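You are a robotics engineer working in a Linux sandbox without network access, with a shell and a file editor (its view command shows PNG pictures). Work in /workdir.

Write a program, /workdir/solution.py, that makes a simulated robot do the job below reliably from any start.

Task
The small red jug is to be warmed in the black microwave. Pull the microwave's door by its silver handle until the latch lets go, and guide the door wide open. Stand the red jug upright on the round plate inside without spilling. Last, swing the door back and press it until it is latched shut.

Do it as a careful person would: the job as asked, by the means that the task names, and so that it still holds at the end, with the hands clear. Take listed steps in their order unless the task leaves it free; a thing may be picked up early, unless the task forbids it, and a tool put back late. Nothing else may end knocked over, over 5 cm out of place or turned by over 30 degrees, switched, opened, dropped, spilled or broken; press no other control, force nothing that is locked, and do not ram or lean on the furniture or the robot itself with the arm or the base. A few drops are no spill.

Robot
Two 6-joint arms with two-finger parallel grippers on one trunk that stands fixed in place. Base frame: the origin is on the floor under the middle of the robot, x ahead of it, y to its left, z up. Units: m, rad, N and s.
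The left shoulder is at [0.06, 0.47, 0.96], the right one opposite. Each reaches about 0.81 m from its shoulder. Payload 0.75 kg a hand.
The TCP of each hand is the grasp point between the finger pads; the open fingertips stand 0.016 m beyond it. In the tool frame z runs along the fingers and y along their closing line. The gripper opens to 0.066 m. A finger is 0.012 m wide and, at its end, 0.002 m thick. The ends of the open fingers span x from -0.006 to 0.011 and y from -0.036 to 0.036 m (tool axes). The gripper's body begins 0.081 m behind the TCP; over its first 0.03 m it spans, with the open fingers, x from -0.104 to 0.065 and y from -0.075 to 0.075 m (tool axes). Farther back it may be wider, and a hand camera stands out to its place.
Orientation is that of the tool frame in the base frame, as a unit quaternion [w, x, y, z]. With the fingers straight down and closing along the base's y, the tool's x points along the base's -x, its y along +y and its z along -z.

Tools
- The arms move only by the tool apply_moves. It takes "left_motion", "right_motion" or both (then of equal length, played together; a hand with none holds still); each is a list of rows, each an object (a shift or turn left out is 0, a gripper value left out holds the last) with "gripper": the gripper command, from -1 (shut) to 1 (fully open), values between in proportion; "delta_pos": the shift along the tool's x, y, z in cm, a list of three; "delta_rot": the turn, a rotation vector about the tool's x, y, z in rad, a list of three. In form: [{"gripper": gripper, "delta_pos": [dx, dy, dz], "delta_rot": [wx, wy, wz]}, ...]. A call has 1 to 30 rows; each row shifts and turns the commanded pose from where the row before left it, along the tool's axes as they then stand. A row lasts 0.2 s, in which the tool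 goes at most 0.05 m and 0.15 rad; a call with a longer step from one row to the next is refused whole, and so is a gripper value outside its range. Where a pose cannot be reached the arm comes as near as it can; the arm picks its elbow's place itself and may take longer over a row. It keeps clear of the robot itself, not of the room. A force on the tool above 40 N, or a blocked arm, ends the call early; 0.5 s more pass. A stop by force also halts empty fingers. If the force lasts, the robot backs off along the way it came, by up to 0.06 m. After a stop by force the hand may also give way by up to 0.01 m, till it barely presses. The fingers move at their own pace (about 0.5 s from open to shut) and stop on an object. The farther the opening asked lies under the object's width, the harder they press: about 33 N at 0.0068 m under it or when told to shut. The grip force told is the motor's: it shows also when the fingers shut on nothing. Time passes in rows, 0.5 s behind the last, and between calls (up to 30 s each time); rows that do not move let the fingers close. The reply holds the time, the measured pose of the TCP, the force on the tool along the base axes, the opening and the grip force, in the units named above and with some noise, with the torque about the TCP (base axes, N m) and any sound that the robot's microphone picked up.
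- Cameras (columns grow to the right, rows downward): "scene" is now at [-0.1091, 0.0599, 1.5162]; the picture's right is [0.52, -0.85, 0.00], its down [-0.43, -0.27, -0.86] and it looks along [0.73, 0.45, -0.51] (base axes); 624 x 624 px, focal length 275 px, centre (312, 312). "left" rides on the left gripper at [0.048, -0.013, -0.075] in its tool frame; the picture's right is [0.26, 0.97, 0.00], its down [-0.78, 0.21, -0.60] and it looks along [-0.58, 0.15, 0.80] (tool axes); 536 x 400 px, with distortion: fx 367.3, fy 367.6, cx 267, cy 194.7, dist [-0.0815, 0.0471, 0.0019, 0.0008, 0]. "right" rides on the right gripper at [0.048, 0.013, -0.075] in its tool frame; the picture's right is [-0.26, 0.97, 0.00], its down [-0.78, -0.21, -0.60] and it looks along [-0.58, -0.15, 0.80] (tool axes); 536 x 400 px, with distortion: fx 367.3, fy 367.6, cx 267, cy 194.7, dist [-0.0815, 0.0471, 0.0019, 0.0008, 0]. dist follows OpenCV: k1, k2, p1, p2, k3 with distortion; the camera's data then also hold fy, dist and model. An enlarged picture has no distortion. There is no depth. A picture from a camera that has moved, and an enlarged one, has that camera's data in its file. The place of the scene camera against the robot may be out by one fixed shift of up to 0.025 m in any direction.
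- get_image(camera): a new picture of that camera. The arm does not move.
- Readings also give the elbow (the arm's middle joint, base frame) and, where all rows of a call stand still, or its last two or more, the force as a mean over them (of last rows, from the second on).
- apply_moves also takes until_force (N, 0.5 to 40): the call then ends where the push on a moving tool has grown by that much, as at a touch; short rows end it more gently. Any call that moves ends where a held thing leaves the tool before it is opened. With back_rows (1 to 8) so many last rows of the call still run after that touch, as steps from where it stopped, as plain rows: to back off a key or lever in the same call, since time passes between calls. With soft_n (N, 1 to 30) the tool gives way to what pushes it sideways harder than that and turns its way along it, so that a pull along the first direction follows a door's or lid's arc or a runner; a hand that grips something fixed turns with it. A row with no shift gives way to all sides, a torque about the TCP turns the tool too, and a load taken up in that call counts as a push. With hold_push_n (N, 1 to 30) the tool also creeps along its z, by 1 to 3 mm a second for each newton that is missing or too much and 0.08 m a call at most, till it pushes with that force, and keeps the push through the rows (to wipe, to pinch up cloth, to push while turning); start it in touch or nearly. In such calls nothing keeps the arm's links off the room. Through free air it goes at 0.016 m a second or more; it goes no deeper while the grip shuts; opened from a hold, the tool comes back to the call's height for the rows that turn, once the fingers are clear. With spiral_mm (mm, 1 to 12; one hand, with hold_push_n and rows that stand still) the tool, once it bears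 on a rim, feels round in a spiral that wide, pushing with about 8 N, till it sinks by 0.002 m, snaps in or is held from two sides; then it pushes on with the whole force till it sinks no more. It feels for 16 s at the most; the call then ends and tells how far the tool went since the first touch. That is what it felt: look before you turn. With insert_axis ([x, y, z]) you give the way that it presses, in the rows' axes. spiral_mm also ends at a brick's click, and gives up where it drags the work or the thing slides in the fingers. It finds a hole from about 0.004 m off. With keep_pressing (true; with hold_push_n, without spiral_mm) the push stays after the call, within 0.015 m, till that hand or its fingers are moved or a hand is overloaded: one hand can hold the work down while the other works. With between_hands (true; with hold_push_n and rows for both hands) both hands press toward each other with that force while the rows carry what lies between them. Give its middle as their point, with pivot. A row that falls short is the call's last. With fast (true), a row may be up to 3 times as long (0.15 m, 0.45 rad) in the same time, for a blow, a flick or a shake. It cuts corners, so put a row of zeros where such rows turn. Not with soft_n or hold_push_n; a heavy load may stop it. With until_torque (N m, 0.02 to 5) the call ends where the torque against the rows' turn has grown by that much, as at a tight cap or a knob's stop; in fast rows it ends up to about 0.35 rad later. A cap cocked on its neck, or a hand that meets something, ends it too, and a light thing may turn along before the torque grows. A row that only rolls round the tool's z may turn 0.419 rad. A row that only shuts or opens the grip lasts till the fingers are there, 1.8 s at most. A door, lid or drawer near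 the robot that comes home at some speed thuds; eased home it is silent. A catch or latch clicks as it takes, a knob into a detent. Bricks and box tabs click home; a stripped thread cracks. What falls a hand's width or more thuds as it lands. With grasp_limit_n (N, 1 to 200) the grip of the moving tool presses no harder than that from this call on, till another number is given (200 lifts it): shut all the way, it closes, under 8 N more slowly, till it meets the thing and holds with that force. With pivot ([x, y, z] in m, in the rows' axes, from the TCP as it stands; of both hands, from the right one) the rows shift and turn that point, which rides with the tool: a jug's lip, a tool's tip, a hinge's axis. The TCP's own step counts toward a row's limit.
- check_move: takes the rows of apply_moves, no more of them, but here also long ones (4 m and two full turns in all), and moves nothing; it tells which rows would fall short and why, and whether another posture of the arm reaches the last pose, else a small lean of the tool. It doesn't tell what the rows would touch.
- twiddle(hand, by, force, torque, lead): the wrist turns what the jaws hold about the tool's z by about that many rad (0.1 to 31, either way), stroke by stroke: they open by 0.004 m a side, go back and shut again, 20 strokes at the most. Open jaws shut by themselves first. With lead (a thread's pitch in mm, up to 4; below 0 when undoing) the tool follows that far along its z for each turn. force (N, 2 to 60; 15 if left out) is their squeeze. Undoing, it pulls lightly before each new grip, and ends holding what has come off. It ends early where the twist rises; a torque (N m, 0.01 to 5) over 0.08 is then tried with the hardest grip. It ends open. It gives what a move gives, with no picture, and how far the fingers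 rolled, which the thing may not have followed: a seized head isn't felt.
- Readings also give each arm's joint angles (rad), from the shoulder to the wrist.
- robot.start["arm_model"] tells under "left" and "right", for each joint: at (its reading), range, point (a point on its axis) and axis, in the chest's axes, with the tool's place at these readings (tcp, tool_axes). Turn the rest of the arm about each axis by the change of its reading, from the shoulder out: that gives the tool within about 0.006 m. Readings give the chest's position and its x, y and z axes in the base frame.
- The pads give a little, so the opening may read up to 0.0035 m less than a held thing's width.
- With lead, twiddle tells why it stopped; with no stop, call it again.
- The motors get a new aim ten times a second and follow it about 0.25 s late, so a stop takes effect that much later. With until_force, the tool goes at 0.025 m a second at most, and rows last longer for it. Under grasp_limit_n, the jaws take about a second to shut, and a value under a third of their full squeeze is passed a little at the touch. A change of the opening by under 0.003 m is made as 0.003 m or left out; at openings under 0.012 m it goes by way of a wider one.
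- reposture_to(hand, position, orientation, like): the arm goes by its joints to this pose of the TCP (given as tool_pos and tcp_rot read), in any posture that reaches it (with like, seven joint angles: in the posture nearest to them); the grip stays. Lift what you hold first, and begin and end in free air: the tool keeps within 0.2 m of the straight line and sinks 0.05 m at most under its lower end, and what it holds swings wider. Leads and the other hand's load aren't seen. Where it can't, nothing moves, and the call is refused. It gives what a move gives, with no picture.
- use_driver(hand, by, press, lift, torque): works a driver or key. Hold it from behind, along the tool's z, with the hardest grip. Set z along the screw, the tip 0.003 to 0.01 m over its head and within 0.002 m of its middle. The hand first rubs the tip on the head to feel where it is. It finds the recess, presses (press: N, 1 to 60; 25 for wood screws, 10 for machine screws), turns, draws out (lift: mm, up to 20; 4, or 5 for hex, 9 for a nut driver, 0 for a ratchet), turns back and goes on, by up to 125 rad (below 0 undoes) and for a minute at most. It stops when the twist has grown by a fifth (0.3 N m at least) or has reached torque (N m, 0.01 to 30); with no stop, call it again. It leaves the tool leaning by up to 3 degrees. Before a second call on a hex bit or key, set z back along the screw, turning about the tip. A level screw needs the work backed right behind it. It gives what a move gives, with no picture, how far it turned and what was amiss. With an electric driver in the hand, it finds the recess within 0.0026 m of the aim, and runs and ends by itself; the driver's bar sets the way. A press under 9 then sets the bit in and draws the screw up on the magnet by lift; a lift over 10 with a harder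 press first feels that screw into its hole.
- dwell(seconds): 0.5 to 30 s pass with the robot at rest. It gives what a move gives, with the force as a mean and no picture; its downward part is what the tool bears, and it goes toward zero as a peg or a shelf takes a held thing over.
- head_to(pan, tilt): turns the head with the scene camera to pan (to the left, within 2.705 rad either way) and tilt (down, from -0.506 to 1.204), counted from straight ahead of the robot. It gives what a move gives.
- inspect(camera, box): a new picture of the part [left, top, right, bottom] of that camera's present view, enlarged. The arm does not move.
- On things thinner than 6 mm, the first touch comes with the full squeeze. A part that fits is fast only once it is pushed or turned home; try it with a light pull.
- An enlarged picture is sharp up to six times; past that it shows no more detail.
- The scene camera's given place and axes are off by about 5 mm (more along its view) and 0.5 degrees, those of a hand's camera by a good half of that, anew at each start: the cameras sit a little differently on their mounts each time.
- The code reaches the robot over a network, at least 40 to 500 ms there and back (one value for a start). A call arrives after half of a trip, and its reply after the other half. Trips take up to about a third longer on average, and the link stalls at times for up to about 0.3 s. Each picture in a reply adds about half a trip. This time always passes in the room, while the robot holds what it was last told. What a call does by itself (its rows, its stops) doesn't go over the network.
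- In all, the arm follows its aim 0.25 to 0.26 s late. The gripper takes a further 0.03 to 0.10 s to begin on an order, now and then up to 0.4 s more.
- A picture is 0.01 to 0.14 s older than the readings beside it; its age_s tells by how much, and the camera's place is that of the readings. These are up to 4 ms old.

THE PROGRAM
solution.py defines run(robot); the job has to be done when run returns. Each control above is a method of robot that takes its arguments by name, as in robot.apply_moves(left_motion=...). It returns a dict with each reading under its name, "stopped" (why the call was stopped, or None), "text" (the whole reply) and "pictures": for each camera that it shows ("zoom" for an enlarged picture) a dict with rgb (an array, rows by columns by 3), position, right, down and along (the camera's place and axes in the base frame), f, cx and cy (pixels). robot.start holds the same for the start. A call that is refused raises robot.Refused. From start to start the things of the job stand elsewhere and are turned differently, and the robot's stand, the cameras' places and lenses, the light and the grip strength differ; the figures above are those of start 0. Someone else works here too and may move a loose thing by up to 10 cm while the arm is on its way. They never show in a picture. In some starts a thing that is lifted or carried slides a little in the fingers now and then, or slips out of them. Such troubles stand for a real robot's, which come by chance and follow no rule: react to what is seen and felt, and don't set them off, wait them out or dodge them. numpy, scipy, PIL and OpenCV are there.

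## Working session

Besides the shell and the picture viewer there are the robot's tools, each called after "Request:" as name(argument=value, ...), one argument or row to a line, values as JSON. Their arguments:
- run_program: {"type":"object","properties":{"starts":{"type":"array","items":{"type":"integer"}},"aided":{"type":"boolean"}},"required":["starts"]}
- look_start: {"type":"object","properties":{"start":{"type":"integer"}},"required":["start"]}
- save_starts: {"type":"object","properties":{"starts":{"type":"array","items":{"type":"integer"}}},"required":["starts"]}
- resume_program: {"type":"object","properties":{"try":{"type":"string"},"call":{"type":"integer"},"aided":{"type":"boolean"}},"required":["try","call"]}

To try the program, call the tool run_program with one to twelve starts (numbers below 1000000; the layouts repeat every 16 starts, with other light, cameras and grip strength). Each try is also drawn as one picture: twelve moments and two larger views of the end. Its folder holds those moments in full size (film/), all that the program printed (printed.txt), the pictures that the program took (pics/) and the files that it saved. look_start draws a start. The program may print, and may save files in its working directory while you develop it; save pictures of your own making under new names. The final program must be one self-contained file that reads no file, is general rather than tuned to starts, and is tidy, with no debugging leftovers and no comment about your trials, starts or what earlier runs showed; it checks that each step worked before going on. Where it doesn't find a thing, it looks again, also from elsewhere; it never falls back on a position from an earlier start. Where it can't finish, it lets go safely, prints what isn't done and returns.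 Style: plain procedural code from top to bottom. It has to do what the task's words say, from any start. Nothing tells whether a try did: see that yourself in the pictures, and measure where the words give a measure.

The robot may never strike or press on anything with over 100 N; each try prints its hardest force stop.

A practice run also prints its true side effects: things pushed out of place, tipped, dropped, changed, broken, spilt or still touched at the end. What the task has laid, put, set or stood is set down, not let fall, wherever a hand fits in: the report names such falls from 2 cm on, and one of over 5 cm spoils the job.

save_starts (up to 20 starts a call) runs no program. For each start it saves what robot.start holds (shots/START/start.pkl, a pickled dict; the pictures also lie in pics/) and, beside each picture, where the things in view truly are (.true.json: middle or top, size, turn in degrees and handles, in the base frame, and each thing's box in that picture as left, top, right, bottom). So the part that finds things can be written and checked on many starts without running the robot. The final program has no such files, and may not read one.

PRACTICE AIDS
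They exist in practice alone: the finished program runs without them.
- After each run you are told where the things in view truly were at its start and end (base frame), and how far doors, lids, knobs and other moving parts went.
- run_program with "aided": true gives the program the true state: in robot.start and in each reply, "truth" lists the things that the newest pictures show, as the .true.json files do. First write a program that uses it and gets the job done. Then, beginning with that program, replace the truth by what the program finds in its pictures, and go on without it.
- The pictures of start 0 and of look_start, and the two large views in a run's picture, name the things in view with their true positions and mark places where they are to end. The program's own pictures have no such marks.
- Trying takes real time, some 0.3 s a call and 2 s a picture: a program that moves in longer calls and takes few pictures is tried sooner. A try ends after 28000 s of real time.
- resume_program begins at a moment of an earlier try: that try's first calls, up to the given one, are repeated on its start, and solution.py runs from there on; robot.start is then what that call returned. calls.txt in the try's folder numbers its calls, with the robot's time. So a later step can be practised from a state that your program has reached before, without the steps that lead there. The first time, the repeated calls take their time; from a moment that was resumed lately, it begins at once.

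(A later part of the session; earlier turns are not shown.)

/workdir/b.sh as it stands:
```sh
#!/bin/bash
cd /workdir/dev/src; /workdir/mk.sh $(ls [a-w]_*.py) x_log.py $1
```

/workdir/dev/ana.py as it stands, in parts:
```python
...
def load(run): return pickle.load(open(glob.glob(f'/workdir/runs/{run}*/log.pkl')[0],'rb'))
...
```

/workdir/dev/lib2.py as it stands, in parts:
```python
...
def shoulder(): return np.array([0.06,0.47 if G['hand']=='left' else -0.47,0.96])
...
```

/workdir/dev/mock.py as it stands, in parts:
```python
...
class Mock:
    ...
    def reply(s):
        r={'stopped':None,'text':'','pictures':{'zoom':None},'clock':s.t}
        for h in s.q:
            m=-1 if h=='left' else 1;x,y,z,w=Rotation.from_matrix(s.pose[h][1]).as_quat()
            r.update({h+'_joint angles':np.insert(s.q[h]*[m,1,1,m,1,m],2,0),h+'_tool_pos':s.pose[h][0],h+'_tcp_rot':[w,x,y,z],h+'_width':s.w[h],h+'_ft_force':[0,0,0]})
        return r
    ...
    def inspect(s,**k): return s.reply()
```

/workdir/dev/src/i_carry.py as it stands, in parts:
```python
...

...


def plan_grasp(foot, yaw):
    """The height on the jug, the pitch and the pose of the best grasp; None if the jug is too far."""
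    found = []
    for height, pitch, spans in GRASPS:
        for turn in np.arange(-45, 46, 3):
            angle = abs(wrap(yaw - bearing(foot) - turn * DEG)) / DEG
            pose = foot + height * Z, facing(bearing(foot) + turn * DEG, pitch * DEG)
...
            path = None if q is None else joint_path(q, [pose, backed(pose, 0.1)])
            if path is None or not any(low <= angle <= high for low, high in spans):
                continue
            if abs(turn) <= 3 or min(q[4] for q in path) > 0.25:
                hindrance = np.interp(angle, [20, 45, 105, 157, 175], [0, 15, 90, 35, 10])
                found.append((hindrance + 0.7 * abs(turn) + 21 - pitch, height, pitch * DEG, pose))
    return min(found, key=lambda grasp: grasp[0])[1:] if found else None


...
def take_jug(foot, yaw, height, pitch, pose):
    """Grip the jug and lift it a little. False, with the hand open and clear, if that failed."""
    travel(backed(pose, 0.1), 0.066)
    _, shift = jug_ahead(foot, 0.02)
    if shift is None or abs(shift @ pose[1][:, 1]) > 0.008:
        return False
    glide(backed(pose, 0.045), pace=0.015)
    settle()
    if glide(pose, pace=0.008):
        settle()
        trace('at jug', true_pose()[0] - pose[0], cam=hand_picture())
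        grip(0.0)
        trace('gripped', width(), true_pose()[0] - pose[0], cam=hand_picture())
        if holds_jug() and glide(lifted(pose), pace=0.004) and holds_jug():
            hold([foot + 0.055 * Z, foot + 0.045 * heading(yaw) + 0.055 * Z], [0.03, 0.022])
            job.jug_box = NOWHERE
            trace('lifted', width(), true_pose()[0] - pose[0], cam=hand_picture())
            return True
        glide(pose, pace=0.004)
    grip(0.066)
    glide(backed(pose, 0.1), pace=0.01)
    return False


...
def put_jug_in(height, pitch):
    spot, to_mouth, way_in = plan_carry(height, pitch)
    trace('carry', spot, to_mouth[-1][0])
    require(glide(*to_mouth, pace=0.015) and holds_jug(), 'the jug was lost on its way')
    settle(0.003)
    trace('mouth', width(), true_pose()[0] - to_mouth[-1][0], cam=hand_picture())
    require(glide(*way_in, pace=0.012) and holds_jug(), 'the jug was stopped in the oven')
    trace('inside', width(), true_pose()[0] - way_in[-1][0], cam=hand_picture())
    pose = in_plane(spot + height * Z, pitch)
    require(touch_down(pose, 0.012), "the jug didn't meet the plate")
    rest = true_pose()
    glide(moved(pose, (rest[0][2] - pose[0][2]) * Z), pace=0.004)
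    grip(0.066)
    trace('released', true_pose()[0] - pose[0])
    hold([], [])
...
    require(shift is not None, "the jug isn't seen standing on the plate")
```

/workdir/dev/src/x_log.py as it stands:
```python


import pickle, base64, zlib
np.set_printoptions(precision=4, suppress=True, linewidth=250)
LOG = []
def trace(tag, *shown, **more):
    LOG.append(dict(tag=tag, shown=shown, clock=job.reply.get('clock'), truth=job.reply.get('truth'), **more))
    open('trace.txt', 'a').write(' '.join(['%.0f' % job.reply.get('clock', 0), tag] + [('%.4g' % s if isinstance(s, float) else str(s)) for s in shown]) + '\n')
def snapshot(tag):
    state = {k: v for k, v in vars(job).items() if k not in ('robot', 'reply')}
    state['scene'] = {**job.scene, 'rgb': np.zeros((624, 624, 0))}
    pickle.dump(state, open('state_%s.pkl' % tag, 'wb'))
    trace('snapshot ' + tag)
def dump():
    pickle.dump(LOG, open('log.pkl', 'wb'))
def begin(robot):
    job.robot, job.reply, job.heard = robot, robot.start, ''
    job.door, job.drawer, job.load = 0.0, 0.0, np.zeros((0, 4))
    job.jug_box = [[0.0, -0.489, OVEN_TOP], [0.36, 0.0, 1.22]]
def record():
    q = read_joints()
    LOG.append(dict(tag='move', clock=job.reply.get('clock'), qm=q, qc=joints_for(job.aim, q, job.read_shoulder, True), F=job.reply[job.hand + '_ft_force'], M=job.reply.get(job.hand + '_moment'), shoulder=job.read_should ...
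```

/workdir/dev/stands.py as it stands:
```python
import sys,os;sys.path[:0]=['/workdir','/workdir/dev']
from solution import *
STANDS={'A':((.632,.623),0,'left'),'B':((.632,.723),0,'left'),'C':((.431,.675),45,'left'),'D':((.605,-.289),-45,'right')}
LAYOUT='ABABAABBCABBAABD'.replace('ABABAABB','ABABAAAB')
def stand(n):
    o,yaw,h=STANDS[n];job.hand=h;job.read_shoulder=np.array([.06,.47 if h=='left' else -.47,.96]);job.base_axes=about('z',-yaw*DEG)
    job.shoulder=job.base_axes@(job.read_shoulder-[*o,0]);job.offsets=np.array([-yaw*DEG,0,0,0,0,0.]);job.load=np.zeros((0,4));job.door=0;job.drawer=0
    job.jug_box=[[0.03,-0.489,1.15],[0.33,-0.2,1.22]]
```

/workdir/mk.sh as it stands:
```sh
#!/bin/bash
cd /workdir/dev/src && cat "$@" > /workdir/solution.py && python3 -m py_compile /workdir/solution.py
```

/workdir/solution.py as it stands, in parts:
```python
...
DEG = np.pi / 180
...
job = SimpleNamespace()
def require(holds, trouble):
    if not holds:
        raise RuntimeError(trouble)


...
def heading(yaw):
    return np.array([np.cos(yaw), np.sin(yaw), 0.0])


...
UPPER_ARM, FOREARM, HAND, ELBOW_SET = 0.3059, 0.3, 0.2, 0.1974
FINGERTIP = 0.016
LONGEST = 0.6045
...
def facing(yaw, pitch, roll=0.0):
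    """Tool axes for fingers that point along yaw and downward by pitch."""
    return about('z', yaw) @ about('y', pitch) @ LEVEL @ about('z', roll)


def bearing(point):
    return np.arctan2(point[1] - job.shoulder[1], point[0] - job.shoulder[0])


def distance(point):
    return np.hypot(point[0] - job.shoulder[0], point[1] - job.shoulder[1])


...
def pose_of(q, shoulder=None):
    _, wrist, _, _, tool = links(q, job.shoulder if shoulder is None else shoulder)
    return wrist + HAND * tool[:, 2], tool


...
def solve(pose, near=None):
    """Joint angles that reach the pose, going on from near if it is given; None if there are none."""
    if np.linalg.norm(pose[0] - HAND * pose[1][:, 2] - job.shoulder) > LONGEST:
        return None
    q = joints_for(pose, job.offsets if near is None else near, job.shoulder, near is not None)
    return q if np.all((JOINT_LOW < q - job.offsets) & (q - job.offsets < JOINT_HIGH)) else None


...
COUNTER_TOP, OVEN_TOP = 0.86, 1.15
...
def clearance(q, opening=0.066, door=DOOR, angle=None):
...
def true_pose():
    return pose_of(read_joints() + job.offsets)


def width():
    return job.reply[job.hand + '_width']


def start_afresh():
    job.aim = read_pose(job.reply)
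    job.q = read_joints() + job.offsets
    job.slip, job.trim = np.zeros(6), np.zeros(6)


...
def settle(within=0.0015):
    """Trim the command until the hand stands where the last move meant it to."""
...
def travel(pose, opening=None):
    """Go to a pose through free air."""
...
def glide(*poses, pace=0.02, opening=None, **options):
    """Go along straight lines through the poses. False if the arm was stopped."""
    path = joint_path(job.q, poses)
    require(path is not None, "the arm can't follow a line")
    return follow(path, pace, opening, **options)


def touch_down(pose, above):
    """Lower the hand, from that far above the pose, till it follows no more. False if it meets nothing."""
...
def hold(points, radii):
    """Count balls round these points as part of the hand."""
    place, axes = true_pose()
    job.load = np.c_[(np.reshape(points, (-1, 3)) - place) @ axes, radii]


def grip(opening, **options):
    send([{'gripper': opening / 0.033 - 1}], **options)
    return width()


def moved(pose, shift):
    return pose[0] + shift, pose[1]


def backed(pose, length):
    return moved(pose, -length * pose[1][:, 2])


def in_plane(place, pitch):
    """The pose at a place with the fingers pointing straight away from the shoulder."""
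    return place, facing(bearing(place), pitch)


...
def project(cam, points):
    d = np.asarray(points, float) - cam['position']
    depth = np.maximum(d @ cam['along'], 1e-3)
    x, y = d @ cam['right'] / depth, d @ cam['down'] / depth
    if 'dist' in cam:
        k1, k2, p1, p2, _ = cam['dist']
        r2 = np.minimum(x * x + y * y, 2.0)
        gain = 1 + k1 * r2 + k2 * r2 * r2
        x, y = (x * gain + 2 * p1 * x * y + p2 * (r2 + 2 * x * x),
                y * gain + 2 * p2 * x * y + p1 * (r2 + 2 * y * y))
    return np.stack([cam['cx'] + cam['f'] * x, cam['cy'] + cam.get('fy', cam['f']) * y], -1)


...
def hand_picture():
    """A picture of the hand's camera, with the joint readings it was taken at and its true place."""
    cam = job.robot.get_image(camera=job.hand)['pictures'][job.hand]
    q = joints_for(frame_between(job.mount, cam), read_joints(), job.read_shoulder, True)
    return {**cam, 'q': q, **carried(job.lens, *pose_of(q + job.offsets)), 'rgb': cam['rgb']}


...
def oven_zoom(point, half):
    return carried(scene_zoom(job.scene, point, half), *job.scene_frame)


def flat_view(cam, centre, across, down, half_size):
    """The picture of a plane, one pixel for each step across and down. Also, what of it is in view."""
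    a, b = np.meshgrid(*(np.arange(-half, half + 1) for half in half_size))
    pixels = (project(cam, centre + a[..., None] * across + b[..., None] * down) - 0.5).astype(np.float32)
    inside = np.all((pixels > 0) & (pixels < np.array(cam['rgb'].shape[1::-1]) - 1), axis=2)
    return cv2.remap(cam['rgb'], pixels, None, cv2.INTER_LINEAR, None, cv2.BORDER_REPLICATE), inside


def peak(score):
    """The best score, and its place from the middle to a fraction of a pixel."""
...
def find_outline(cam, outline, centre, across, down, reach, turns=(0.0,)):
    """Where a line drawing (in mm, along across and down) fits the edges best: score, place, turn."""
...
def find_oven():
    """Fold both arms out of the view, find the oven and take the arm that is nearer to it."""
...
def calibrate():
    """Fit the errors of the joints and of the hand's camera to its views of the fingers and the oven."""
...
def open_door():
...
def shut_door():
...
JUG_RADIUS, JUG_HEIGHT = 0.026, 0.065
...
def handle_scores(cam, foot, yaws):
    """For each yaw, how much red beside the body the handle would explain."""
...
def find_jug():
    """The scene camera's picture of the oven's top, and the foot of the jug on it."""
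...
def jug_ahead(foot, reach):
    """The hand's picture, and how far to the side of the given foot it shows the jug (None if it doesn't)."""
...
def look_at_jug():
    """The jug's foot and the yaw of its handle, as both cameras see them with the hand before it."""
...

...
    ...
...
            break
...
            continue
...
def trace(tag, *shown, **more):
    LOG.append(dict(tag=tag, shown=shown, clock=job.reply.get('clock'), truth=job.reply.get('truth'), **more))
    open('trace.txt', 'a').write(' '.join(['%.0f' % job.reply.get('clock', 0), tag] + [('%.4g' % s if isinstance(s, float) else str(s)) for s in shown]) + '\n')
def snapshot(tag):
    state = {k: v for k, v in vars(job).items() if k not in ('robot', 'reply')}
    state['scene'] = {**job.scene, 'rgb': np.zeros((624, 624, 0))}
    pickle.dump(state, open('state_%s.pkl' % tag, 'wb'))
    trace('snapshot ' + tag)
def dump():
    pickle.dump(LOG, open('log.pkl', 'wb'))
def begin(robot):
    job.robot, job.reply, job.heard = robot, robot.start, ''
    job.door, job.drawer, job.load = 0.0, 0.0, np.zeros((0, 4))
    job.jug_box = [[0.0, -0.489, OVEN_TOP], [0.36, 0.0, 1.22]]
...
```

View /workdir/runs/020_start24/film.png

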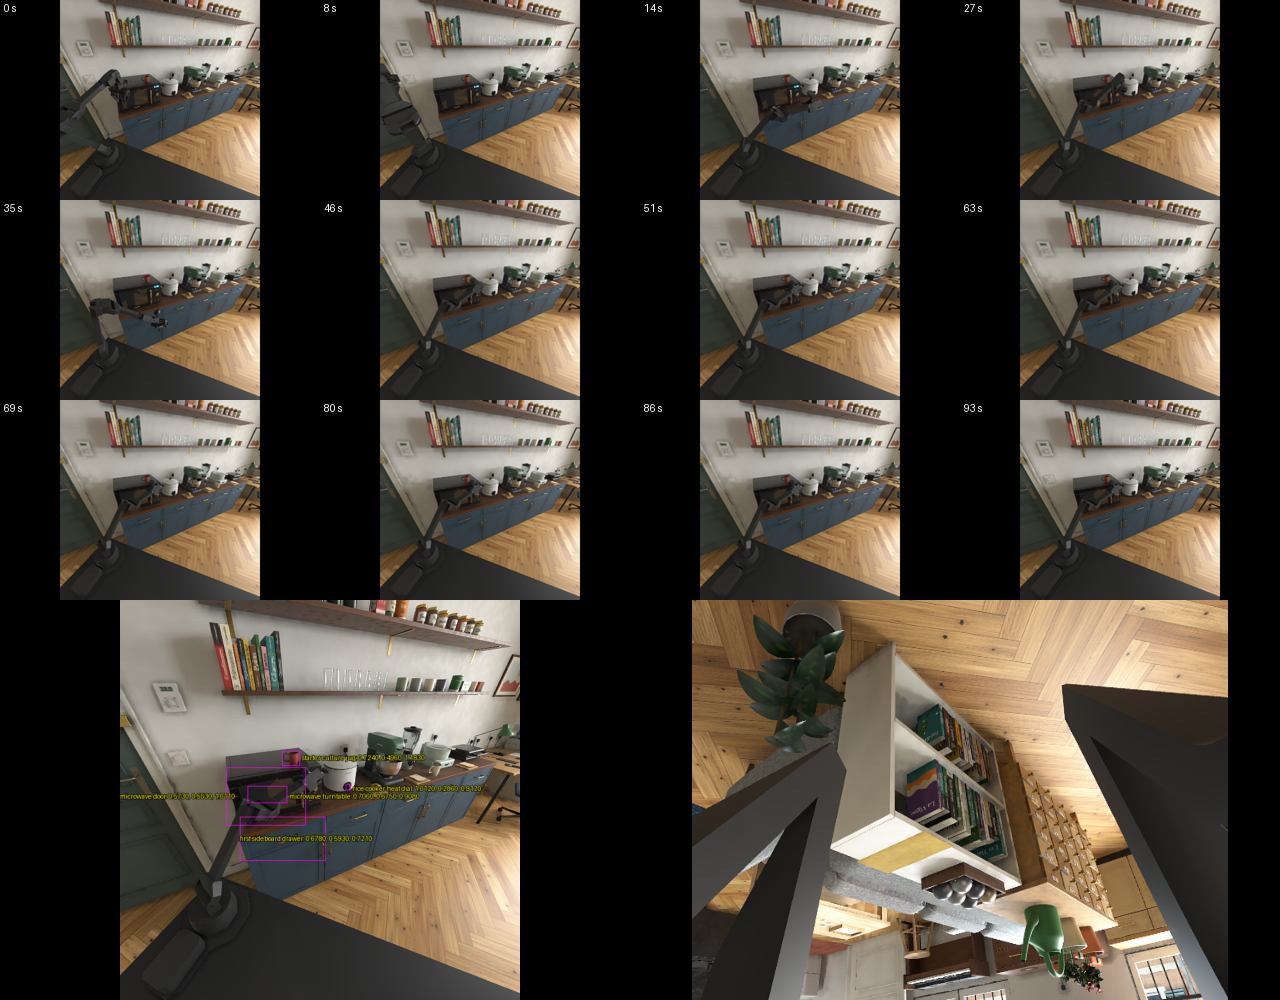

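```bash
cd /workdir/dev/src; cat > j_drawer.py <<'E'


# ---------------------------------------------------------------- the cutlery drawer

DRAWER_OUT = 0.232


def find_pull():
    """The middle of the shut drawer's brass pull, under the oven."""
    guess = np.array([-0.084, -0.233, 0.745])
    picture, _ = flat_view(oven_zoom(guess, 70), guess, -0.001 * Y, -0.001 * Z, (130, 60))
    red, _, blue = cv2.split(picture.astype(np.float32))
    bar = np.pad(np.ones((9, 101), np.float32), 10)
    score, at = peak(cv2.matchTemplate(np.clip((red - blue) / (red + blue + 20), 0, 0.3), bar, cv2.TM_CCOEFF_NORMED))
    trace('pull', score, at, picture=picture)
    require(score > 0.5, "the drawer's pull wasn't found")
    return guess - 0.001 * np.array([0, *at])


def pull_pose(out):
    """The hand on the pull, one finger behind it; it stands steeper the nearer the drawer comes."""
    place, axes = in_plane(job.pull - out * X, (40 + 175 * out) * DEG)
    closing = np.cross(axes[:, 2], Y)
    closing /= -np.sign(closing @ axes[:, 0]) * np.linalg.norm(closing)
    return place, np.c_[np.cross(closing, axes[:, 2]), closing, axes[:, 2]]


def slide_drawer(out):
    """Take the drawer by its pull, ease it to that far out and let go."""
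    pose = pull_pose(job.drawer)
    travel(backed(pose, 0.09), 0.034)
    glide(backed(pose, 0.025))
    settle()
    glide(pose, pace=0.01)
    settle()
    grip(0.0)
    trace('on pull', width(), true_pose()[0] - pose[0])
    caught = 0.005 < width() < 0.016
    if caught:
        stops = np.interp(np.arange(14), [0, 12, 13], [job.drawer, out + 0.1 * (job.drawer - out), out])
        glide(*map(pull_pose, stops[:-1]), pace=0.02)
        glide(pull_pose(out), pace=0.005)
        trace('slid', job.pull[0] - true_pose()[0][0], width(), true_pose()[0] - pull_pose(out)[0], job.reply[job.hand + '_ft_force'], job.heard)
        settle(0.003)
        job.drawer = job.pull[0] - true_pose()[0][0]
        trace('slid', job.drawer, width(), true_pose()[0] - pull_pose(out)[0], job.reply[job.hand + '_ft_force'], job.heard)
    grip(0.03)
    glide(backed(pull_pose(job.drawer), 0.09), pace=0.015)
    return abs(job.drawer - out) < 0.008
E
cat > k_spoon.py <<'E'


# ---------------------------------------------------------------- a spoon, to draw the jug within reach

SPOON_LENGTH, DRAWER_FLOOR = 0.194, 0.695
# Its outline from above, in mm from its middle.
SPOON = np.array([[-97, 6.5], *[[66 - 31 * np.cos(a), 19.5 * np.sin(a)] for a in np.linspace(0.13, 6.15, 19)],
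                  [-97, -6.5], [-97, 6.5]])
# The two holds on its handle: how far from the end the fingertips are, and their pitch.
FROM_ABOVE, FROM_BEHIND = (0.066, 78 * DEG), (0.026, 16 * DEG)
# A spoon is given by the place of its handle's end, on what it lies on, and its yaw.
# Here it lies beside the oven with its handle over the sideboard's edge.
SPOON_REST = np.array([-0.115, -0.483, COUNTER_TOP]), -22 * DEG
RAKE_PITCH, RAKE_HEIGHT, CROOK = 24 * DEG, 0.028, 0.11


def spoon_pose(spoon, depth, pitch):
    axes = facing(spoon[1], pitch)
    return spoon[0] + depth * heading(spoon[1]) - FINGERTIP * axes[:, 2], axes


def find_spoon(guess, pitch):
    """Look for a spoon near the guess with the hand's camera, from one place after another."""
    end, yaw = guess
    along, across = heading(yaw), heading(yaw + np.pi / 2)
    for height, aside in ((0.13, 0.0), (0.11, 0.03), (0.11, -0.03)):
        axes = facing(yaw, pitch)
        travel((end + 0.1 * along + aside * across - height * facing(yaw, pitch - 35 * DEG)[:, 2] + 0.03 * Z, axes), 0.066)
        cam = hand_picture()
        score, middle, turn = find_outline(cam, SPOON, end + SPOON_LENGTH / 2 * along + 0.003 * Z, along, across,
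                                           (25, 30), np.arange(-9, 9.1, 1.5) * DEG)
        found = middle - SPOON_LENGTH / 2 * heading(yaw + turn) - 0.003 * Z, yaw + turn
        trace('spoon', score, found[0], found[1] / DEG, cam=cam)
        if score > 0.4:
            return found
    require(False, "no spoon was found")


def holds_spoon():
    return 0.004 < width() < 0.016


def grip_spoon(spoon):
    grip(0.0)
    trace('spoon gripped', width(), cam=hand_picture())
    require(holds_spoon(), "the spoon wasn't caught")
    hold([spoon[0] + far * heading(spoon[1]) + 0.012 * Z for far in (0.01, 0.09, 0.13, 0.17)], [0.01, 0.01, 0.01, 0.02])


def pick_spoon(spoon):
    """Take a spoon from above."""
    pose = spoon_pose(spoon, *FROM_ABOVE)
    glide(moved(pose, 0.012 * Z), opening=0.03)
    settle()
    require(touch_down(pose, 0.006), "the fingers didn't meet what the spoon lies on")
    grip_spoon(spoon)


def lay_spoon(spoon):
    """Lay down a spoon that is held from above."""
    pose = spoon_pose(spoon, *FROM_ABOVE)
    glide(moved(pose, 0.015 * Z), pace=0.012)
    settle()
    touch_down(pose, 0.009)
    grip(0.028)
    hold([], [])


def way_out(spoon):
    """From a spoon's place in the drawer to above the drawer, turned so that its bowl clears the sideboard."""
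    place, axes = spoon_pose(spoon, *FROM_ABOVE)
    return [(place + 0.045 * Z, axes), (place + 0.07 * Z - 0.005 * X, facing(-30 * DEG, FROM_ABOVE[1])),
            (place + 0.11 * Z - 0.03 * X, facing(-40 * DEG, FROM_ABOVE[1])),
            (place + 0.2 * Z - 0.04 * X, facing(-40 * DEG, FROM_ABOVE[1]))]


def over_rest(spoon):
    return moved(spoon_pose(spoon, *FROM_ABOVE), 0.04 * Z - 0.06 * heading(spoon[1]))


def fetch_spoon():
    """Take a spoon from the drawer and lay it where it can be taken from behind."""
    job.pull = find_pull()
    require(slide_drawer(DRAWER_OUT) or slide_drawer(DRAWER_OUT), "the drawer didn't open")
    job.spoon_home = find_spoon((np.array([-job.drawer, -0.27, DRAWER_FLOOR]), 0.0), 108 * DEG)
    snapshot('drawer')
    travel(moved(spoon_pose(job.spoon_home, *FROM_ABOVE), 0.17 * Z))
    pick_spoon(job.spoon_home)
    require(glide(*way_out(job.spoon_home), over_rest(SPOON_REST), pace=0.015) and holds_spoon(), 'the spoon was lost')
    trace('carried', width(), cam=hand_picture())
    lay_spoon(SPOON_REST)
    glide(over_rest(SPOON_REST))
    snapshot('staged')


def return_spoon():
    spoon = find_spoon(SPOON_REST, FROM_ABOVE[1])
    glide(over_rest(spoon), moved(spoon_pose(spoon, *FROM_ABOVE), 0.025 * Z), opening=0.03)
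    pick_spoon(spoon)
    glide(moved(spoon_pose(spoon, *FROM_ABOVE), 0.025 * Z), over_rest(spoon), *way_out(job.spoon_home)[::-1], pace=0.015)
    require(holds_spoon(), 'the spoon was lost')
    lay_spoon(job.spoon_home)
    glide(moved(spoon_pose(job.spoon_home, *FROM_ABOVE), 0.17 * Z))
    snapshot('returned')
    require(slide_drawer(0.0) or slide_drawer(0.0), "the drawer didn't shut")


def rake_pose(angle, far, lift):
    """The hand with the crook between the spoon's bowl and stem at that bearing and distance."""
    place = job.shoulder * [1, 1, 0] + (far - CROOK) * heading(angle)
    height = OVEN_TOP + RAKE_HEIGHT + lift + FINGERTIP * np.sin(RAKE_PITCH)
    return in_plane(place + height * Z, RAKE_PITCH)


def plan_stroke(foot, yaws):
    """Poses that slide the spoon in beside the jug, sweep it inward with the jug in its crook and draw it out."""
    far, angle, strokes = distance(foot), bearing(foot), []
    wrist_height = rake_pose(0, 0.6, 0.008)[0][2] + HAND * np.sin(RAKE_PITCH) - job.shoulder[2]
    longest = np.sqrt((LONGEST - 0.002) ** 2 - wrist_height ** 2) + HAND * np.cos(RAKE_PITCH) + CROOK
    first = min(far + 0.006, longest)
    wait = 1.5 * max(far + 0.006 - first, 0.0)
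    for side in (1, -1):
        for last in np.arange(0.66, min(first, far) - 0.015, 0.005):
            swept = (wait + 1.2 * (first - last)) / ((first + last) / 2)
            end = job.shoulder + last * heading(angle + side * swept)
            if end[0] > 0.075 and -0.44 < end[1] < -0.06:
                handle = max(-side * 0.066 * np.sin(yaw - angle) for yaw in yaws)
                strokes.append((last, handle, side, swept))
                break
    require(strokes, 'there is no room to draw the jug nearer')
    last, handle, side, swept = min(strokes)
    lane = angle - side * (max(handle, JUG_RADIUS) + 0.042) / far
    touch = angle - side * 0.03 / far
    turns = np.linspace(wait / far, swept, 8)
    clear = touch + side * (swept - 0.06 / last)
    trace('stroke', far, first, last, side, swept / DEG, handle)
    return ([rake_pose(lane, min(first, far) - 0.16, 0.04), rake_pose(lane, first - 0.04, 0.015), rake_pose(lane, first, 0.008)],
            [rake_pose(touch, first, 0.003)]
            + [rake_pose(touch + side * turn, r, 0) for turn, r in zip(turns, np.linspace(first, last, 8))],
            [rake_pose(clear, last + 0.015, 0.008), rake_pose(clear, last - 0.03, 0.1), rake_pose(clear, last - 0.12, 0.1)])


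def rake_jug():
    """Take the spoon from behind, draw the jug within reach and lay the spoon down again."""
    spoon = find_spoon(SPOON_REST, FROM_ABOVE[1])
    pose = moved(spoon_pose(spoon, *FROM_BEHIND), 0.0015 * Z)
    travel(moved(pose, 0.03 * Z - 0.06 * heading(spoon[1])), 0.036)
    glide(moved(pose, -0.04 * heading(spoon[1])), pose, pace=0.01)
    settle(0.001)
    trace('behind', true_pose()[0] - pose[0], cam=hand_picture())
    grip_spoon(spoon)
    glide(moved(pose, 0.03 * Z), moved(pose, 0.06 * Z - 0.15 * heading(spoon[1])), pace=0.012)
    trace('raised', width(), true_pose(), cam=hand_picture())
    snapshot('armed')
    for _ in range(5):
        cam, foot = find_jug()
        if distance(foot) < 0.685:
            break
        yaws = np.arange(0, 360, 6) * DEG
        scores = handle_scores(cam, foot, yaws)
        way_in, sweep, way_back = plan_stroke(foot, yaws[scores > scores.max() - 0.15])
        travel(way_in[0])
        if np.linalg.norm(find_jug()[1] - foot) > 0.01:
            continue
        glide(*way_in[1:], pace=0.015)
        settle(0.002)
        trace('lane', true_pose(), cam=oven_zoom(foot, 60))
        glide(*sweep[:5], pace=0.008)
        trace('sweep', true_pose(), cam=oven_zoom(foot, 60))
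        glide(*sweep[5:], pace=0.008)
        trace('swept', true_pose(), cam=oven_zoom(foot, 60))
        glide(*way_back, pace=0.015)
        require(holds_spoon(), 'the spoon was lost')
    pose = moved(spoon_pose(SPOON_REST, *FROM_BEHIND), 0.0015 * Z)
    travel(moved(pose, 0.06 * Z - 0.15 * heading(SPOON_REST[1])))
    glide(moved(pose, 0.03 * Z), moved(pose, 0.004 * Z), pace=0.012)
    settle()
    glide(pose, pace=0.004)
    trace('laid', width(), true_pose()[0] - pose[0], cam=hand_picture())
    grip(0.036)
    hold([], [])
    glide(moved(pose, -0.04 * heading(SPOON_REST[1])), moved(pose, 0.03 * Z - 0.06 * heading(SPOON_REST[1])))
    snapshot('raked')
E
python - <<'E'
s=open('i_carry.py').read()
s=s.replace("q = solve(moved(pose, 0.012 * Z))","q = solve(lifted(pose))")
s=s.replace("glide(moved(pose, 0.012 * Z), pace=0.004) and","glide(lifted(pose), pace=0.004) and")
s=s.replace('''def plan_grasp(foot''','''def lifted(pose):
    return moved(backed(pose, 0.008), 0.01 * Z)


def plan_grasp(foot''')
s=s.replace('''    glide(backed(pose, 0.04), *[pose for pose in way_in[::-1] if distance(pose[0]) < distance(spot) - 0.045],
          to_mouth[-1], pace=0.012)
    _, shift = jug_ahead(spot, 0.03)
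''','''    glide(backed(pose, 0.04), in_plane(spot - 0.09 * heading(bearing(spot)) + (height + 0.016) * Z, pitch), pace=0.012)
    _, shift = jug_ahead(spot, 0.02)
    glide(*[pose for pose in way_in[::-1] if distance(pose[0]) < distance(spot) - 0.095], to_mouth[-1])
''')
open('i_carry.py','w').write(s)
E
cat > r4.py <<'E'
def run(robot):
    begin(robot)
    try:
        find_oven(); trace('oven', job.shoulder, job.offsets, job.scene['position'])
        calibrate()
        open_door()
        snapshot('open')
        job.spoon_home = None
        for _ in range(5):
            foot, yaw = look_at_jug()
            grasp = plan_grasp(foot, yaw)
            trace('plan', foot, yaw / DEG, distance(foot), grasp and (grasp[0], grasp[1] / DEG, grasp[2][1][:, 2]))
            if grasp is None:
                if job.spoon_home is None:
                    fetch_spoon()
                rake_jug()
            elif take_jug(foot, yaw, *grasp):
                break
        put_jug_in(*grasp[:2])
        snapshot('placed')
        if job.spoon_home is not None:
            return_spoon()
        shut_door()
    finally:
        dump()
E
/workdir/b.sh r4.py; cd ..; cat > t19.py <<'E'
# offline dry run of the spoon path with an ideal robot; prints clearances along all paths
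from stands import *
import solution as S, mock, pickle, time
np.set_printoptions(precision=3,suppress=True,linewidth=200)
n=sys.argv[1];stand(n)
job.robot=mock.Mock(S);job.heard=''
job.q=solve(in_plane(job.shoulder+.4*heading(-.3)+.3*Z,30*DEG));job.robot.q[job.hand]=job.q-job.offsets;job.robot.pose[job.hand]=pose_of(job.q-job.offsets,job.read_shoulder);job.reply=job.robot.reply();start_afresh()
job.door=92*DEG
S.trace=lambda tag,*a,**k:print('  ',tag,*[x for x in a if isinstance(x,(int,float))]) if tag in('stroke',) else None
S.record=S.snapshot=lambda *a:None
S.friction_lead=lambda q:0
S.hand_picture=lambda:None;S.oven_zoom=lambda *a:None
S.find_pull=lambda:np.array([-0.084,-0.233,0.745])
S.find_outline=lambda cam,o,c,*a:(1,c+([0,.02,0] if c[2]<.8 else 0),0)
S.touch_down=lambda pose,a:S.glide(pose)
S.width=lambda:0.01
foot=[np.array([float(sys.argv[2]),float(sys.argv[3]),1.15])]
def fj():
    job.jug_box=[foot[0]-[.07,.07,0],foot[0]+[.07,.07,.065]];return None,foot[0]
S.find_jug=fj;S.handle_scores=lambda c,f,y:np.cos(y-1)
old=S.follow
import inspect
def follow(path,pace=.03,opening=None,**k):
    st=[f for f in inspect.stack()[1:] if f.function not in('glide','travel')][0]
    d=job.drawer;job.drawer=-1 if pose_of(path[-1])[0][2]<.84 or pose_of(path[0])[0][2]<.84 else d
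    c=[clearance(q,.02) for q in path];job.drawer=d;P=np.array(path)
    print('%-12s %d n=%3d clear %.3f (%.2f) wrist %5.2f..%5.2f roll max %.2f elbow %.2f..%.2f end'%(st.function,st.lineno,len(path),min(c),np.argmin(c)/len(c),P[:,4].min(),P[:,4].max(),abs(P[:,3]).max(),P[:,2].min(),P[:,2].max()),pose_of(path[-1])[0])
    if st.function=='rake_jug' and 'way_back' in st.code_context[0]: foot[0]=np.array([.09,-.2,1.15])
    return old(path,pace,opening,**k)
S.follow=follow
S.fetch_spoon();S.rake_jug();S.return_spoon();print(job.robot.t,job.robot.calls)
E
python t19.py A .17 -.44; python t19.py B .22 -.2 | tail -32
```

```text
slide_drawer 960 n= 60 clear 0.033 (0.80) wrist -0.53.. 0.86 roll max 0.00 elbow 1.62..2.40 end [-0.152 -0.222  0.803]
slide_drawer 961 n=  8 clear 0.021 (0.88) wrist -0.53..-0.53 roll max 0.00 elbow 2.19..2.40 end [-0.103 -0.23   0.761]
slide_drawer 963 n=  4 clear 0.002 (0.75) wrist -0.53..-0.51 roll max 0.00 elbow 2.10..2.19 end [-0.084 -0.233  0.745]
slide_drawer 970 n= 26 clear 0.002 (0.00) wrist -0.51.. 0.07 roll max 0.00 elbow 2.10..2.51 end [-0.293 -0.233  0.745]
slide_drawer 971 n=  4 clear 0.009 (0.75) wrist  0.07.. 0.14 roll max 0.00 elbow 2.51..2.54 end [-0.316 -0.233  0.745]
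slide_drawer 977 n= 10 clear 0.009 (0.00) wrist  0.14.. 0.52 roll max 0.00 elbow 2.54..2.56 end [-0.33  -0.229  0.834]
find_spoon   1006 n= 61 clear 0.042 (0.98) wrist  0.52.. 1.39 roll max 0.08 elbow 1.48..2.55 end [-0.17  -0.27   0.849]
fetch_spoon  1065 n= 25 clear 0.024 (0.00) wrist  0.79.. 1.39 roll max 0.08 elbow 1.48..1.93 end [-0.169 -0.25   0.881]
pick_spoon   1031 n= 17 clear 0.027 (0.88) wrist  0.35.. 0.79 roll max 0.16 elbow 1.93..2.01 end [-0.169 -0.25   0.723]
<lambda>     15 n=  3 clear 0.027 (0.33) wrist  0.32.. 0.35 roll max 0.17 elbow 1.99..2.00 end [-0.169 -0.25   0.711]
fetch_spoon  1067 n= 61 clear -0.018 (0.07) wrist  0.32.. 1.20 roll max 0.18 elbow 1.08..2.10 end [-0.113 -0.484  0.916]
lay_spoon    1040 n=  8 clear 0.007 (0.88) wrist  1.20.. 1.41 roll max 0.06 elbow 0.53..1.08 end [-0.057 -0.506  0.891]
<lambda>     15 n=  3 clear -0.008 (0.67) wrist  1.36.. 1.41 roll max 0.05 elbow 0.53..0.58 end [-0.057 -0.506  0.876]
fetch_spoon  1070 n=  9 clear -0.001 (0.00) wrist  1.20.. 1.36 roll max 0.06 elbow 0.58..1.08 end [-0.113 -0.484  0.916]
find_spoon   1006 n= 10 clear 0.034 (0.70) wrist  1.20.. 1.40 roll max 0.06 elbow 0.89..1.08 end [-0.11  -0.485  0.979]
rake_jug     1125 n= 90 clear 0.034 (0.00) wrist -0.81.. 1.40 roll max 0.57 elbow 0.89..2.17 end [-0.161 -0.465  0.896]
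rake_jug     1126 n=  9 clear 0.015 (0.56) wrist -0.84..-0.75 roll max 0.57 elbow 1.93..2.17 end [-0.105 -0.487  0.866]
rake_jug     1130 n= 20 clear -0.008 (0.00) wrist -0.89..-0.69 roll max 0.72 elbow 1.93..2.47 end [-0.244 -0.431  0.926]
   stroke 0.7955708642226663 0.8015708642226663 0.66 1 13.319498718320345 -0.05139737393278944
rake_jug     1140 n= 69 clear 0.037 (0.99) wrist -0.89.. 0.56 roll max 0.72 elbow 1.47..2.47 end [-0.1   -0.384  1.225]
rake_jug     1143 n= 19 clear -0.038 (0.47) wrist  0.56.. 0.81 roll max 0.00 elbow 0.52..1.47 end [ 0.049 -0.457  1.193]
rake_jug     1146 n= 16 clear -0.042 (0.25) wrist  0.55.. 0.81 roll max 0.00 elbow 0.52..1.12 end [ 0.029 -0.344  1.185]
rake_jug     1148 n= 13 clear -0.038 (0.00) wrist  0.44.. 0.55 roll max 0.00 elbow 1.12..1.52 end [-0.03  -0.248  1.185]
rake_jug     1150 n= 27 clear -0.002 (0.00) wrist  0.44.. 0.78 roll max 0.00 elbow 1.22..1.54 end [-0.157 -0.266  1.285]
rake_jug     1153 n= 87 clear 0.049 (0.00) wrist -0.89.. 0.88 roll max 0.72 elbow 1.54..2.47 end [-0.244 -0.431  0.926]
rake_jug     1154 n= 20 clear -0.004 (0.95) wrist -0.89..-0.69 roll max 0.72 elbow 1.93..2.47 end [-0.105 -0.487  0.87 ]
rake_jug     1156 n=  2 clear -0.008 (0.50) wrist -0.75..-0.74 roll max 0.51 elbow 1.93..1.93 end [-0.105 -0.487  0.866]
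rake_jug     1160 n=  9 clear 0.015 (0.22) wrist -0.84..-0.75 roll max 0.57 elbow 1.93..2.17 end [-0.161 -0.465  0.896]
find_spoon   1006 n= 90 clear 0.034 (0.99) wrist -0.81.. 1.40 roll max 0.57 elbow 0.89..2.17 end [-0.11  -0.485  0.979]
return_spoon 1076 n= 15 clear 0.008 (0.87) wrist  1.20.. 1.45 roll max 0.06 elbow 0.48..1.08 end [-0.057 -0.506  0.901]
pick_spoon   1031 n=  3 clear 0.008 (0.33) wrist  1.40.. 1.45 roll max 0.05 elbow 0.48..0.54 end [-0.057 -0.506  0.888]
<lambda>     15 n=  3 clear -0.001 (0.67) wrist  1.36.. 1.40 roll max 0.05 elbow 0.54..0.58 end [-0.057 -0.506  0.876]
return_spoon 1078 n= 66 clear -0.018 (0.98) wrist  0.43.. 1.45 roll max 0.18 elbow 0.48..2.10 end [-0.169 -0.25   0.756]
lay_spoon    1040 n=  5 clear -0.018 (0.80) wrist  0.36.. 0.43 roll max 0.16 elbow 2.00..2.01 end [-0.169 -0.25   0.726]
<lambda>     15 n=  3 clear -0.018 (0.00) wrist  0.32.. 0.36 roll max 0.17 elbow 1.99..2.00 end [-0.169 -0.25   0.711]
return_spoon 1081 n= 19 clear 0.027 (0.00) wrist  0.32.. 0.79 roll max 0.17 elbow 1.93..2.01 end [-0.169 -0.25   0.881]
slide_drawer 960 n= 65 clear 0.060 (0.98) wrist  0.52.. 0.79 roll max 0.08 elbow 1.93..2.55 end [-0.33  -0.229  0.834]
slide_drawer 961 n=  8 clear 0.014 (0.88) wrist  0.23.. 0.52 roll max 0.00 elbow 2.55..2.56 end [-0.32  -0.232  0.77 ]
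slide_drawer 963 n=  4 clear 0.009 (0.50) wrist  0.14.. 0.23 roll max 0.00 elbow 2.54..2.55 end [-0.316 -0.233  0.745]
slide_drawer 970 n= 26 clear 0.009 (0.00) wrist -0.45.. 0.14 roll max 0.00 elbow 2.16..2.54 end [-0.107 -0.233  0.745]
slide_drawer 971 n=  4 clear 0.002 (0.75) wrist -0.51..-0.45 roll max 0.00 elbow 2.10..2.16 end [-0.084 -0.233  0.745]
slide_drawer 977 n= 11 clear 0.002 (0.00) wrist -0.53..-0.51 roll max 0.00 elbow 2.10..2.40 end [-0.152 -0.222  0.803]
141.60000000000045 54
lay_spoon    1040 n=  8 clear 0.007 (0.88) wrist  1.05.. 1.15 roll max 0.02 elbow 1.08..1.42 end [-0.057 -0.506  0.891]
<lambda>     15 n=  3 clear -0.008 (0.67) wrist  1.11.. 1.15 roll max 0.02 elbow 1.08..1.11 end [-0.057 -0.506  0.876]
fetch_spoon  1070 n=  9 clear -0.001 (0.00) wrist  1.05.. 1.11 roll max 0.02 elbow 1.11..1.42 end [-0.113 -0.484  0.916]
find_spoon   1006 n=  9 clear 0.034 (0.67) wrist  1.05.. 1.24 roll max 0.02 elbow 1.27..1.42 end [-0.11  -0.485  0.979]
rake_jug     1125 n= 87 clear 0.034 (0.00) wrist -0.89.. 1.24 roll max 0.19 elbow 1.27..2.41 end [-0.161 -0.465  0.896]
rake_jug     1126 n=  9 clear 0.015 (0.44) wrist -0.94..-0.85 roll max 0.19 elbow 2.17..2.41 end [-0.105 -0.487  0.866]
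rake_jug     1130 n= 21 clear -0.008 (0.00) wrist -0.91..-0.76 roll max 0.28 elbow 2.17..2.72 end [-0.244 -0.431  0.926]
   stroke 0.793771377664879 0.799771377664879 0.66 -1 13.166407002286311 0.0650313294264101
rake_jug     1140 n= 89 clear 0.028 (0.26) wrist -0.91.. 0.68 roll max 0.28 elbow 1.07..2.72 end [-0.059 -0.148  1.225]
rake_jug     1143 n= 19 clear 0.004 (0.26) wrist  0.56.. 0.79 roll max 0.00 elbow 0.55..1.48 end [ 0.104 -0.115  1.193]
rake_jug     1146 n= 18 clear -0.042 (0.39) wrist  0.55.. 0.79 roll max 0.00 elbow 0.55..1.13 end [ 0.058 -0.249  1.185]
rake_jug     1148 n= 13 clear -0.038 (0.00) wrist  0.44.. 0.55 roll max 0.00 elbow 1.13..1.52 end [-0.026 -0.322  1.185]
rake_jug     1150 n= 27 clear -0.012 (0.22) wrist  0.44.. 0.78 roll max 0.00 elbow 1.22..1.54 end [-0.142 -0.268  1.285]
rake_jug     1153 n= 89 clear 0.028 (0.02) wrist -0.91.. 0.85 roll max 0.28 elbow 1.54..2.72 end [-0.244 -0.431  0.926]
rake_jug     1154 n= 20 clear -0.004 (0.95) wrist -0.91..-0.76 roll max 0.28 elbow 2.18..2.72 end [-0.105 -0.487  0.87 ]
rake_jug     1156 n=  2 clear -0.008 (0.50) wrist -0.85..-0.83 roll max 0.17 elbow 2.17..2.18 end [-0.105 -0.487  0.866]
rake_jug     1160 n= 10 clear 0.015 (0.10) wrist -0.94..-0.85 roll max 0.19 elbow 2.17..2.41 end [-0.161 -0.465  0.896]
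find_spoon   1006 n= 87 clear 0.034 (0.99) wrist -0.89.. 1.24 roll max 0.19 elbow 1.27..2.41 end [-0.11  -0.485  0.979]
return_spoon 1076 n= 15 clear 0.008 (0.87) wrist  1.05.. 1.24 roll max 0.02 elbow 1.06..1.42 end [-0.057 -0.506  0.901]
pick_spoon   1031 n=  3 clear 0.008 (0.67) wrist  1.14.. 1.17 roll max 0.02 elbow 1.06..1.09 end [-0.057 -0.506  0.888]
<lambda>     15 n=  3 clear -0.001 (0.67) wrist  1.11.. 1.14 roll max 0.02 elbow 1.09..1.11 end [-0.057 -0.506  0.876]
return_spoon 1078 n= 66 clear -0.018 (0.98) wrist  0.39.. 1.17 roll max 0.25 elbow 1.06..2.12 end [-0.169 -0.25   0.756]
lay_spoon    1040 n=  5 clear -0.018 (0.80) wrist  0.31.. 0.39 roll max 0.01 elbow 2.05..2.06 end [-0.169 -0.25   0.726]
<lambda>     15 n=  3 clear -0.018 (0.67) wrist  0.28.. 0.31 roll max 0.01 elbow 2.05..2.05 end [-0.169 -0.25   0.711]
return_spoon 1081 n= 18 clear 0.027 (0.06) wrist  0.28.. 0.77 roll max 0.01 elbow 1.99..2.06 end [-0.169 -0.25   0.881]
slide_drawer 960 n= 67 clear 0.059 (0.99) wrist  0.51.. 0.77 roll max 0.00 elbow 1.99..2.59 end [-0.331 -0.234  0.834]
slide_drawer 961 n=  8 clear 0.014 (0.88) wrist  0.21.. 0.51 roll max 0.00 elbow 2.59..2.60 end [-0.32  -0.233  0.77 ]
slide_drawer 963 n=  4 clear 0.008 (0.50) wrist  0.11.. 0.21 roll max 0.00 elbow 2.58..2.60 end [-0.316 -0.233  0.745]
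slide_drawer 970 n= 26 clear 0.008 (0.00) wrist -0.47.. 0.11 roll max 0.00 elbow 2.19..2.58 end [-0.107 -0.233  0.745]
slide_drawer 971 n=  4 clear 0.003 (0.75) wrist -0.53..-0.47 roll max 0.00 elbow 2.12..2.19 end [-0.084 -0.233  0.745]
slide_drawer 977 n= 10 clear 0.003 (0.00) wrist -0.55..-0.53 roll max 0.00 elbow 2.12..2.42 end [-0.153 -0.236  0.803]
150.80000000000024 56
```

Request:
run_program(
  starts=[16,17],
  aided=true,
)

```text
start 16: the program crashed; ended at 123 s after 67 calls; force stops 3, the hardest at 67 N; side effects: none; picture: runs/021_start16/film.png
truly, at the start (base frame, m): microwave door middle [0.646, 0.436, 1.011], turned to 0.0 degrees (shut 0.0, open 100.0); starter culture jug middle [0.81, 0.18, 1.183], turned 38.0 degrees
truly, at the end (base frame, m): microwave door middle [0.445, 0.615, 1.011], turned to 91.9 degrees (shut 0.0, open 100.0); starter culture jug middle [0.81, 0.18, 1.183], turned 38.0 degrees; microwave plate top [0.826, 0.428, 0.912], turned -90.0 degrees; microwave stop button middle [0.63, 0.214, 0.909], slid to -0.0 (shut 0.0, open 0.002); first sideboard drawer middle [0.749, 0.39, 0.721], slid to -0.0 (shut 0.0, open 0.32); microwave start button middle [0.63, 0.17, 0.909], slid to -0.0 (shut 0.0, open 0.002); microwave time dial middle [0.621, 0.192, 1.017], turned to -0.0 degrees (shut 0.0, open 330.0); microwave turntable middle [0.826, 0.428, 0.908], turned to 0.0 degrees (shut 0.0, open 90.0); first sideboard door middle [0.59, 0.389, 0.377], turned to 0.0 degrees (shut 0.0, open 92.0)
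truly, parts that move: microwave door turns from 0 (shut) to 100 (open) degrees: 0 at the start, 0 to 91.9 on the way, 91.9 at the end; microwave time dial turns from 0 (shut) to 330 (open) degrees: -0 at the start, -0 to -0 on the way, -0 at the end; microwave stop button slides from 0 (shut) to 2 (open) mm: -0 at the start, -0 to -0 on the way, -0 at the end; microwave start button slides from 0 (shut) to 2 (open) mm: -0 at the start, -0 to -0 on the way, -0 at the end; microwave turntable turns from 0 (shut) to 90 (open) degrees: 0 at the start, 0 to 0 on the way, 0 at the end; rice cooker heat dial turns from 210 (shut) to 0 (open) degrees: 210 at the start, 210 to 210 on the way, 210 at the end; second sideboard drawer slides from 0 (shut) to 320 (open) mm: 0 at the start, 0 to 0 on the way, 0 at the end; first sideboard drawer slides from 0 (shut) to 320 (open) mm: 0 at the start, 0 to 0 on the way, -0 at the end
Traceback (most recent call last):
  File "solution.py", line 1198, in run
    fetch_spoon()
    ~~~~~~~~~~~^^
  File "solution.py", line 1062, in fetch_spoon
    require(slide_drawer(DRAWER_OUT) or slide_drawer(DRAWER_OUT), "the drawer didn't open")
    ~~~~~~~^^^^^^^^^^^^^^^^^^^^^^^^^^^^^^^^^^^^^^^^^^^^^^^^^^^^^^^^^^^^^^^^^^^^^^^^^^^^^^^^
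  File "solution.py", line 20, in require
    raise RuntimeError(trouble)
RuntimeError: the drawer didn't open

start 17: the program crashed; ended at 130 s after 63 calls; force stops 2, the hardest at 40 N; side effects: none; picture: runs/021_start17/film.png
truly, at the start (base frame, m): microwave door middle [0.646, 0.536, 1.011], turned to 0.0 degrees (shut 0.0, open 100.0); starter culture jug middle [0.854, 0.368, 1.183], turned -21.0 degrees; microwave time dial middle [0.621, 0.292, 1.017], turned to -0.0 degrees (shut 0.0, open 330.0); microwave stop button middle [0.63, 0.314, 0.909], slid to -0.0 (shut 0.0, open 0.002); microwave start button middle [0.63, 0.27, 0.909], slid to -0.0 (shut 0.0, open 0.002)
truly, at the end (base frame, m): microwave door middle [0.445, 0.716, 1.011], turned to 92.1 degrees (shut 0.0, open 100.0); starter culture jug middle [0.854, 0.368, 1.183], turned -21.0 degrees; microwave plate top [0.826, 0.528, 0.912], turned -90.0 degrees; microwave stop button middle [0.63, 0.314, 0.909], slid to -0.0 (shut 0.0, open 0.002); first sideboard drawer middle [0.749, 0.49, 0.721], slid to -0.0 (shut 0.0, open 0.32); microwave start button middle [0.63, 0.27, 0.909], slid to -0.0 (shut 0.0, open 0.002); microwave time dial middle [0.621, 0.292, 1.017], turned to -0.0 degrees (shut 0.0, open 330.0); microwave turntable middle [0.826, 0.528, 0.908], turned to 0.0 degrees (shut 0.0, open 90.0); first sideboard door middle [0.59, 0.489, 0.377], turned to 0.0 degrees (shut 0.0, open 92.0)
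truly, parts that move: microwave door turns from 0 (shut) to 100 (open) degrees: 0 at the start, 0 to 92.1 on the way, 92.1 at the end; microwave time dial turns from 0 (shut) to 330 (open) degrees: -0 at the start, -0 to -0 on the way, -0 at the end; microwave stop button slides from 0 (shut) to 2 (open) mm: -0 at the start, -0 to -0 on the way, -0 at the end; microwave start button slides from 0 (shut) to 2 (open) mm: -0 at the start, -0 to -0 on the way, -0 at the end; rice cooker heat dial turns from 210 (shut) to 0 (open) degrees: 210 at the start, 210 to 210 on the way, 210 at the end; microwave turntable turns from 0 (shut) to 90 (open) degrees: 0 at the start, 0 to 0 on the way, 0 at the end; second sideboard drawer slides from 0 (shut) to 320 (open) mm: 0 at the start, 0 to 0 on the way, 0 at the end; first sideboard drawer slides from 0 (shut) to 320 (open) mm: 0 at the start, 0 to 0 on the way, -0 at the end
Traceback (most recent call last):
  File "solution.py", line 1198, in run
    fetch_spoon()
    ~~~~~~~~~~~^^
  File "solution.py", line 1062, in fetch_spoon
    require(slide_drawer(DRAWER_OUT) or slide_drawer(DRAWER_OUT), "the drawer didn't open")
    ~~~~~~~^^^^^^^^^^^^^^^^^^^^^^^^^^^^^^^^^^^^^^^^^^^^^^^^^^^^^^^^^^^^^^^^^^^^^^^^^^^^^^^^
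  File "solution.py", line 20, in require
    raise RuntimeError(trouble)
RuntimeError: the drawer didn't open
```

```bash
cd /workdir/runs; for s in 16 17; do echo == $s; sed -n '/swing/,$p' 021_start$s/trace.txt | cut -c1-200; grep cut 021_start$s/trace.txt | rev | cut -c1-110 | rev; done; cd ..; python - <<'E'
import pickle,cv2,numpy as np
P=[l['picture'] for s in (16,17) for l in pickle.load(open(f'runs/021_start{s}/log.pkl','rb')) if l['tag']=='pull']
cv2.imwrite('m.png',cv2.resize(np.hstack(P)[...,::-1],None,fx=2,fy=2))
E
ls runs/021_start17/film
```

```text
== 16
50 swing [92. 45. 20. 40.]
62 handle 0 0.0118 [-0.0007 -0.0007  0.0012]
66 pulled 8.295 0.0118  [14.1, -10.6, 0.4]
76 swung 92.18 0.0118  [-13.4, -5.5, 12.4] [-0.0011  0.0002  0.0012]
79 snapshot open
79 jug [ 0.1607 -0.4533  1.15  ]
87 jug [ 0.1607 -0.4533  1.15  ]
87 ahead [0.0026 0.0016 0.    ]
87 plan [ 0.1607 -0.4533  1.15  ] 36 0.789 None
87 pull 1.0 [29.     33.0705]
105 cut stopped in row 3 (left hand): the force on the tool passed its limit at 41 N (the readings are from after the stop); the commanded pose is now the measured one ['stops so far: 1, the hardest a
106 on pull 0 [-0.0196  0.0057  0.0128]
117 cut stopped in row 4 (left hand): the force on the tool passed its limit at 67 N (the readings are from after the stop); the commanded pose is now the measured one ['stops so far: 2, the hardest a
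118 cut stopped in row 3 (left hand): the force on the tool passed its limit at 50 N (the readings are from after the stop); the commanded pose is now the measured one ['stops so far: 3, the hardest a
119 on pull 0 [-0.0264  0.007   0.0327]
== 17
42 swing [92. 45. 20. 40.]
58 handle 0 0.0117 [-0.0002  0.0005 -0.0021]
62 pulled 7.981 0.0117  [15.9, -7.2, 1.7]
69 swung 92.14 0.0117  [-7.2, -18.0, -8.4] [-0.0009  0.0001 -0.0012]
73 snapshot open
73 jug [ 0.2103 -0.3482  1.15  ]
83 jug [ 0.2103 -0.3482  1.15  ]
83 ahead [-0.0062  0.0002  0.    ]
83 plan [ 0.2103 -0.3482  1.15  ] 339 0.7942 None
83 pull 1.0 [39.     41.0815]
104 cut stopped in row 1 (left hand): the force on the tool passed its limit at 40 N (the readings are from after the stop); the commanded pose is now the measured one ['stops so far: 1, the hardest a
105 on pull 0 [-0.0077  0.0009 -0.0076]
123 cut stopped in row 1 (left hand): the force on the tool passed its limit at 40 N (the readings are from after the stop); the commanded pose is now the measured one ['stops so far: 2, the hardest a
124 on pull 0 [-0.0078  0.0009 -0.0075]
00_0s.png
01_9s.png
02_16s.png
03_27s.png
04_46s.png
05_51s.png
06_69s.png
07_80s.png
08_98s.png
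09_111s.png
10_117s.png
11_130s.pngbash: rev: command not found
bash: rev: command not found
bash: rev: command not found
bash: rev: command not found
```

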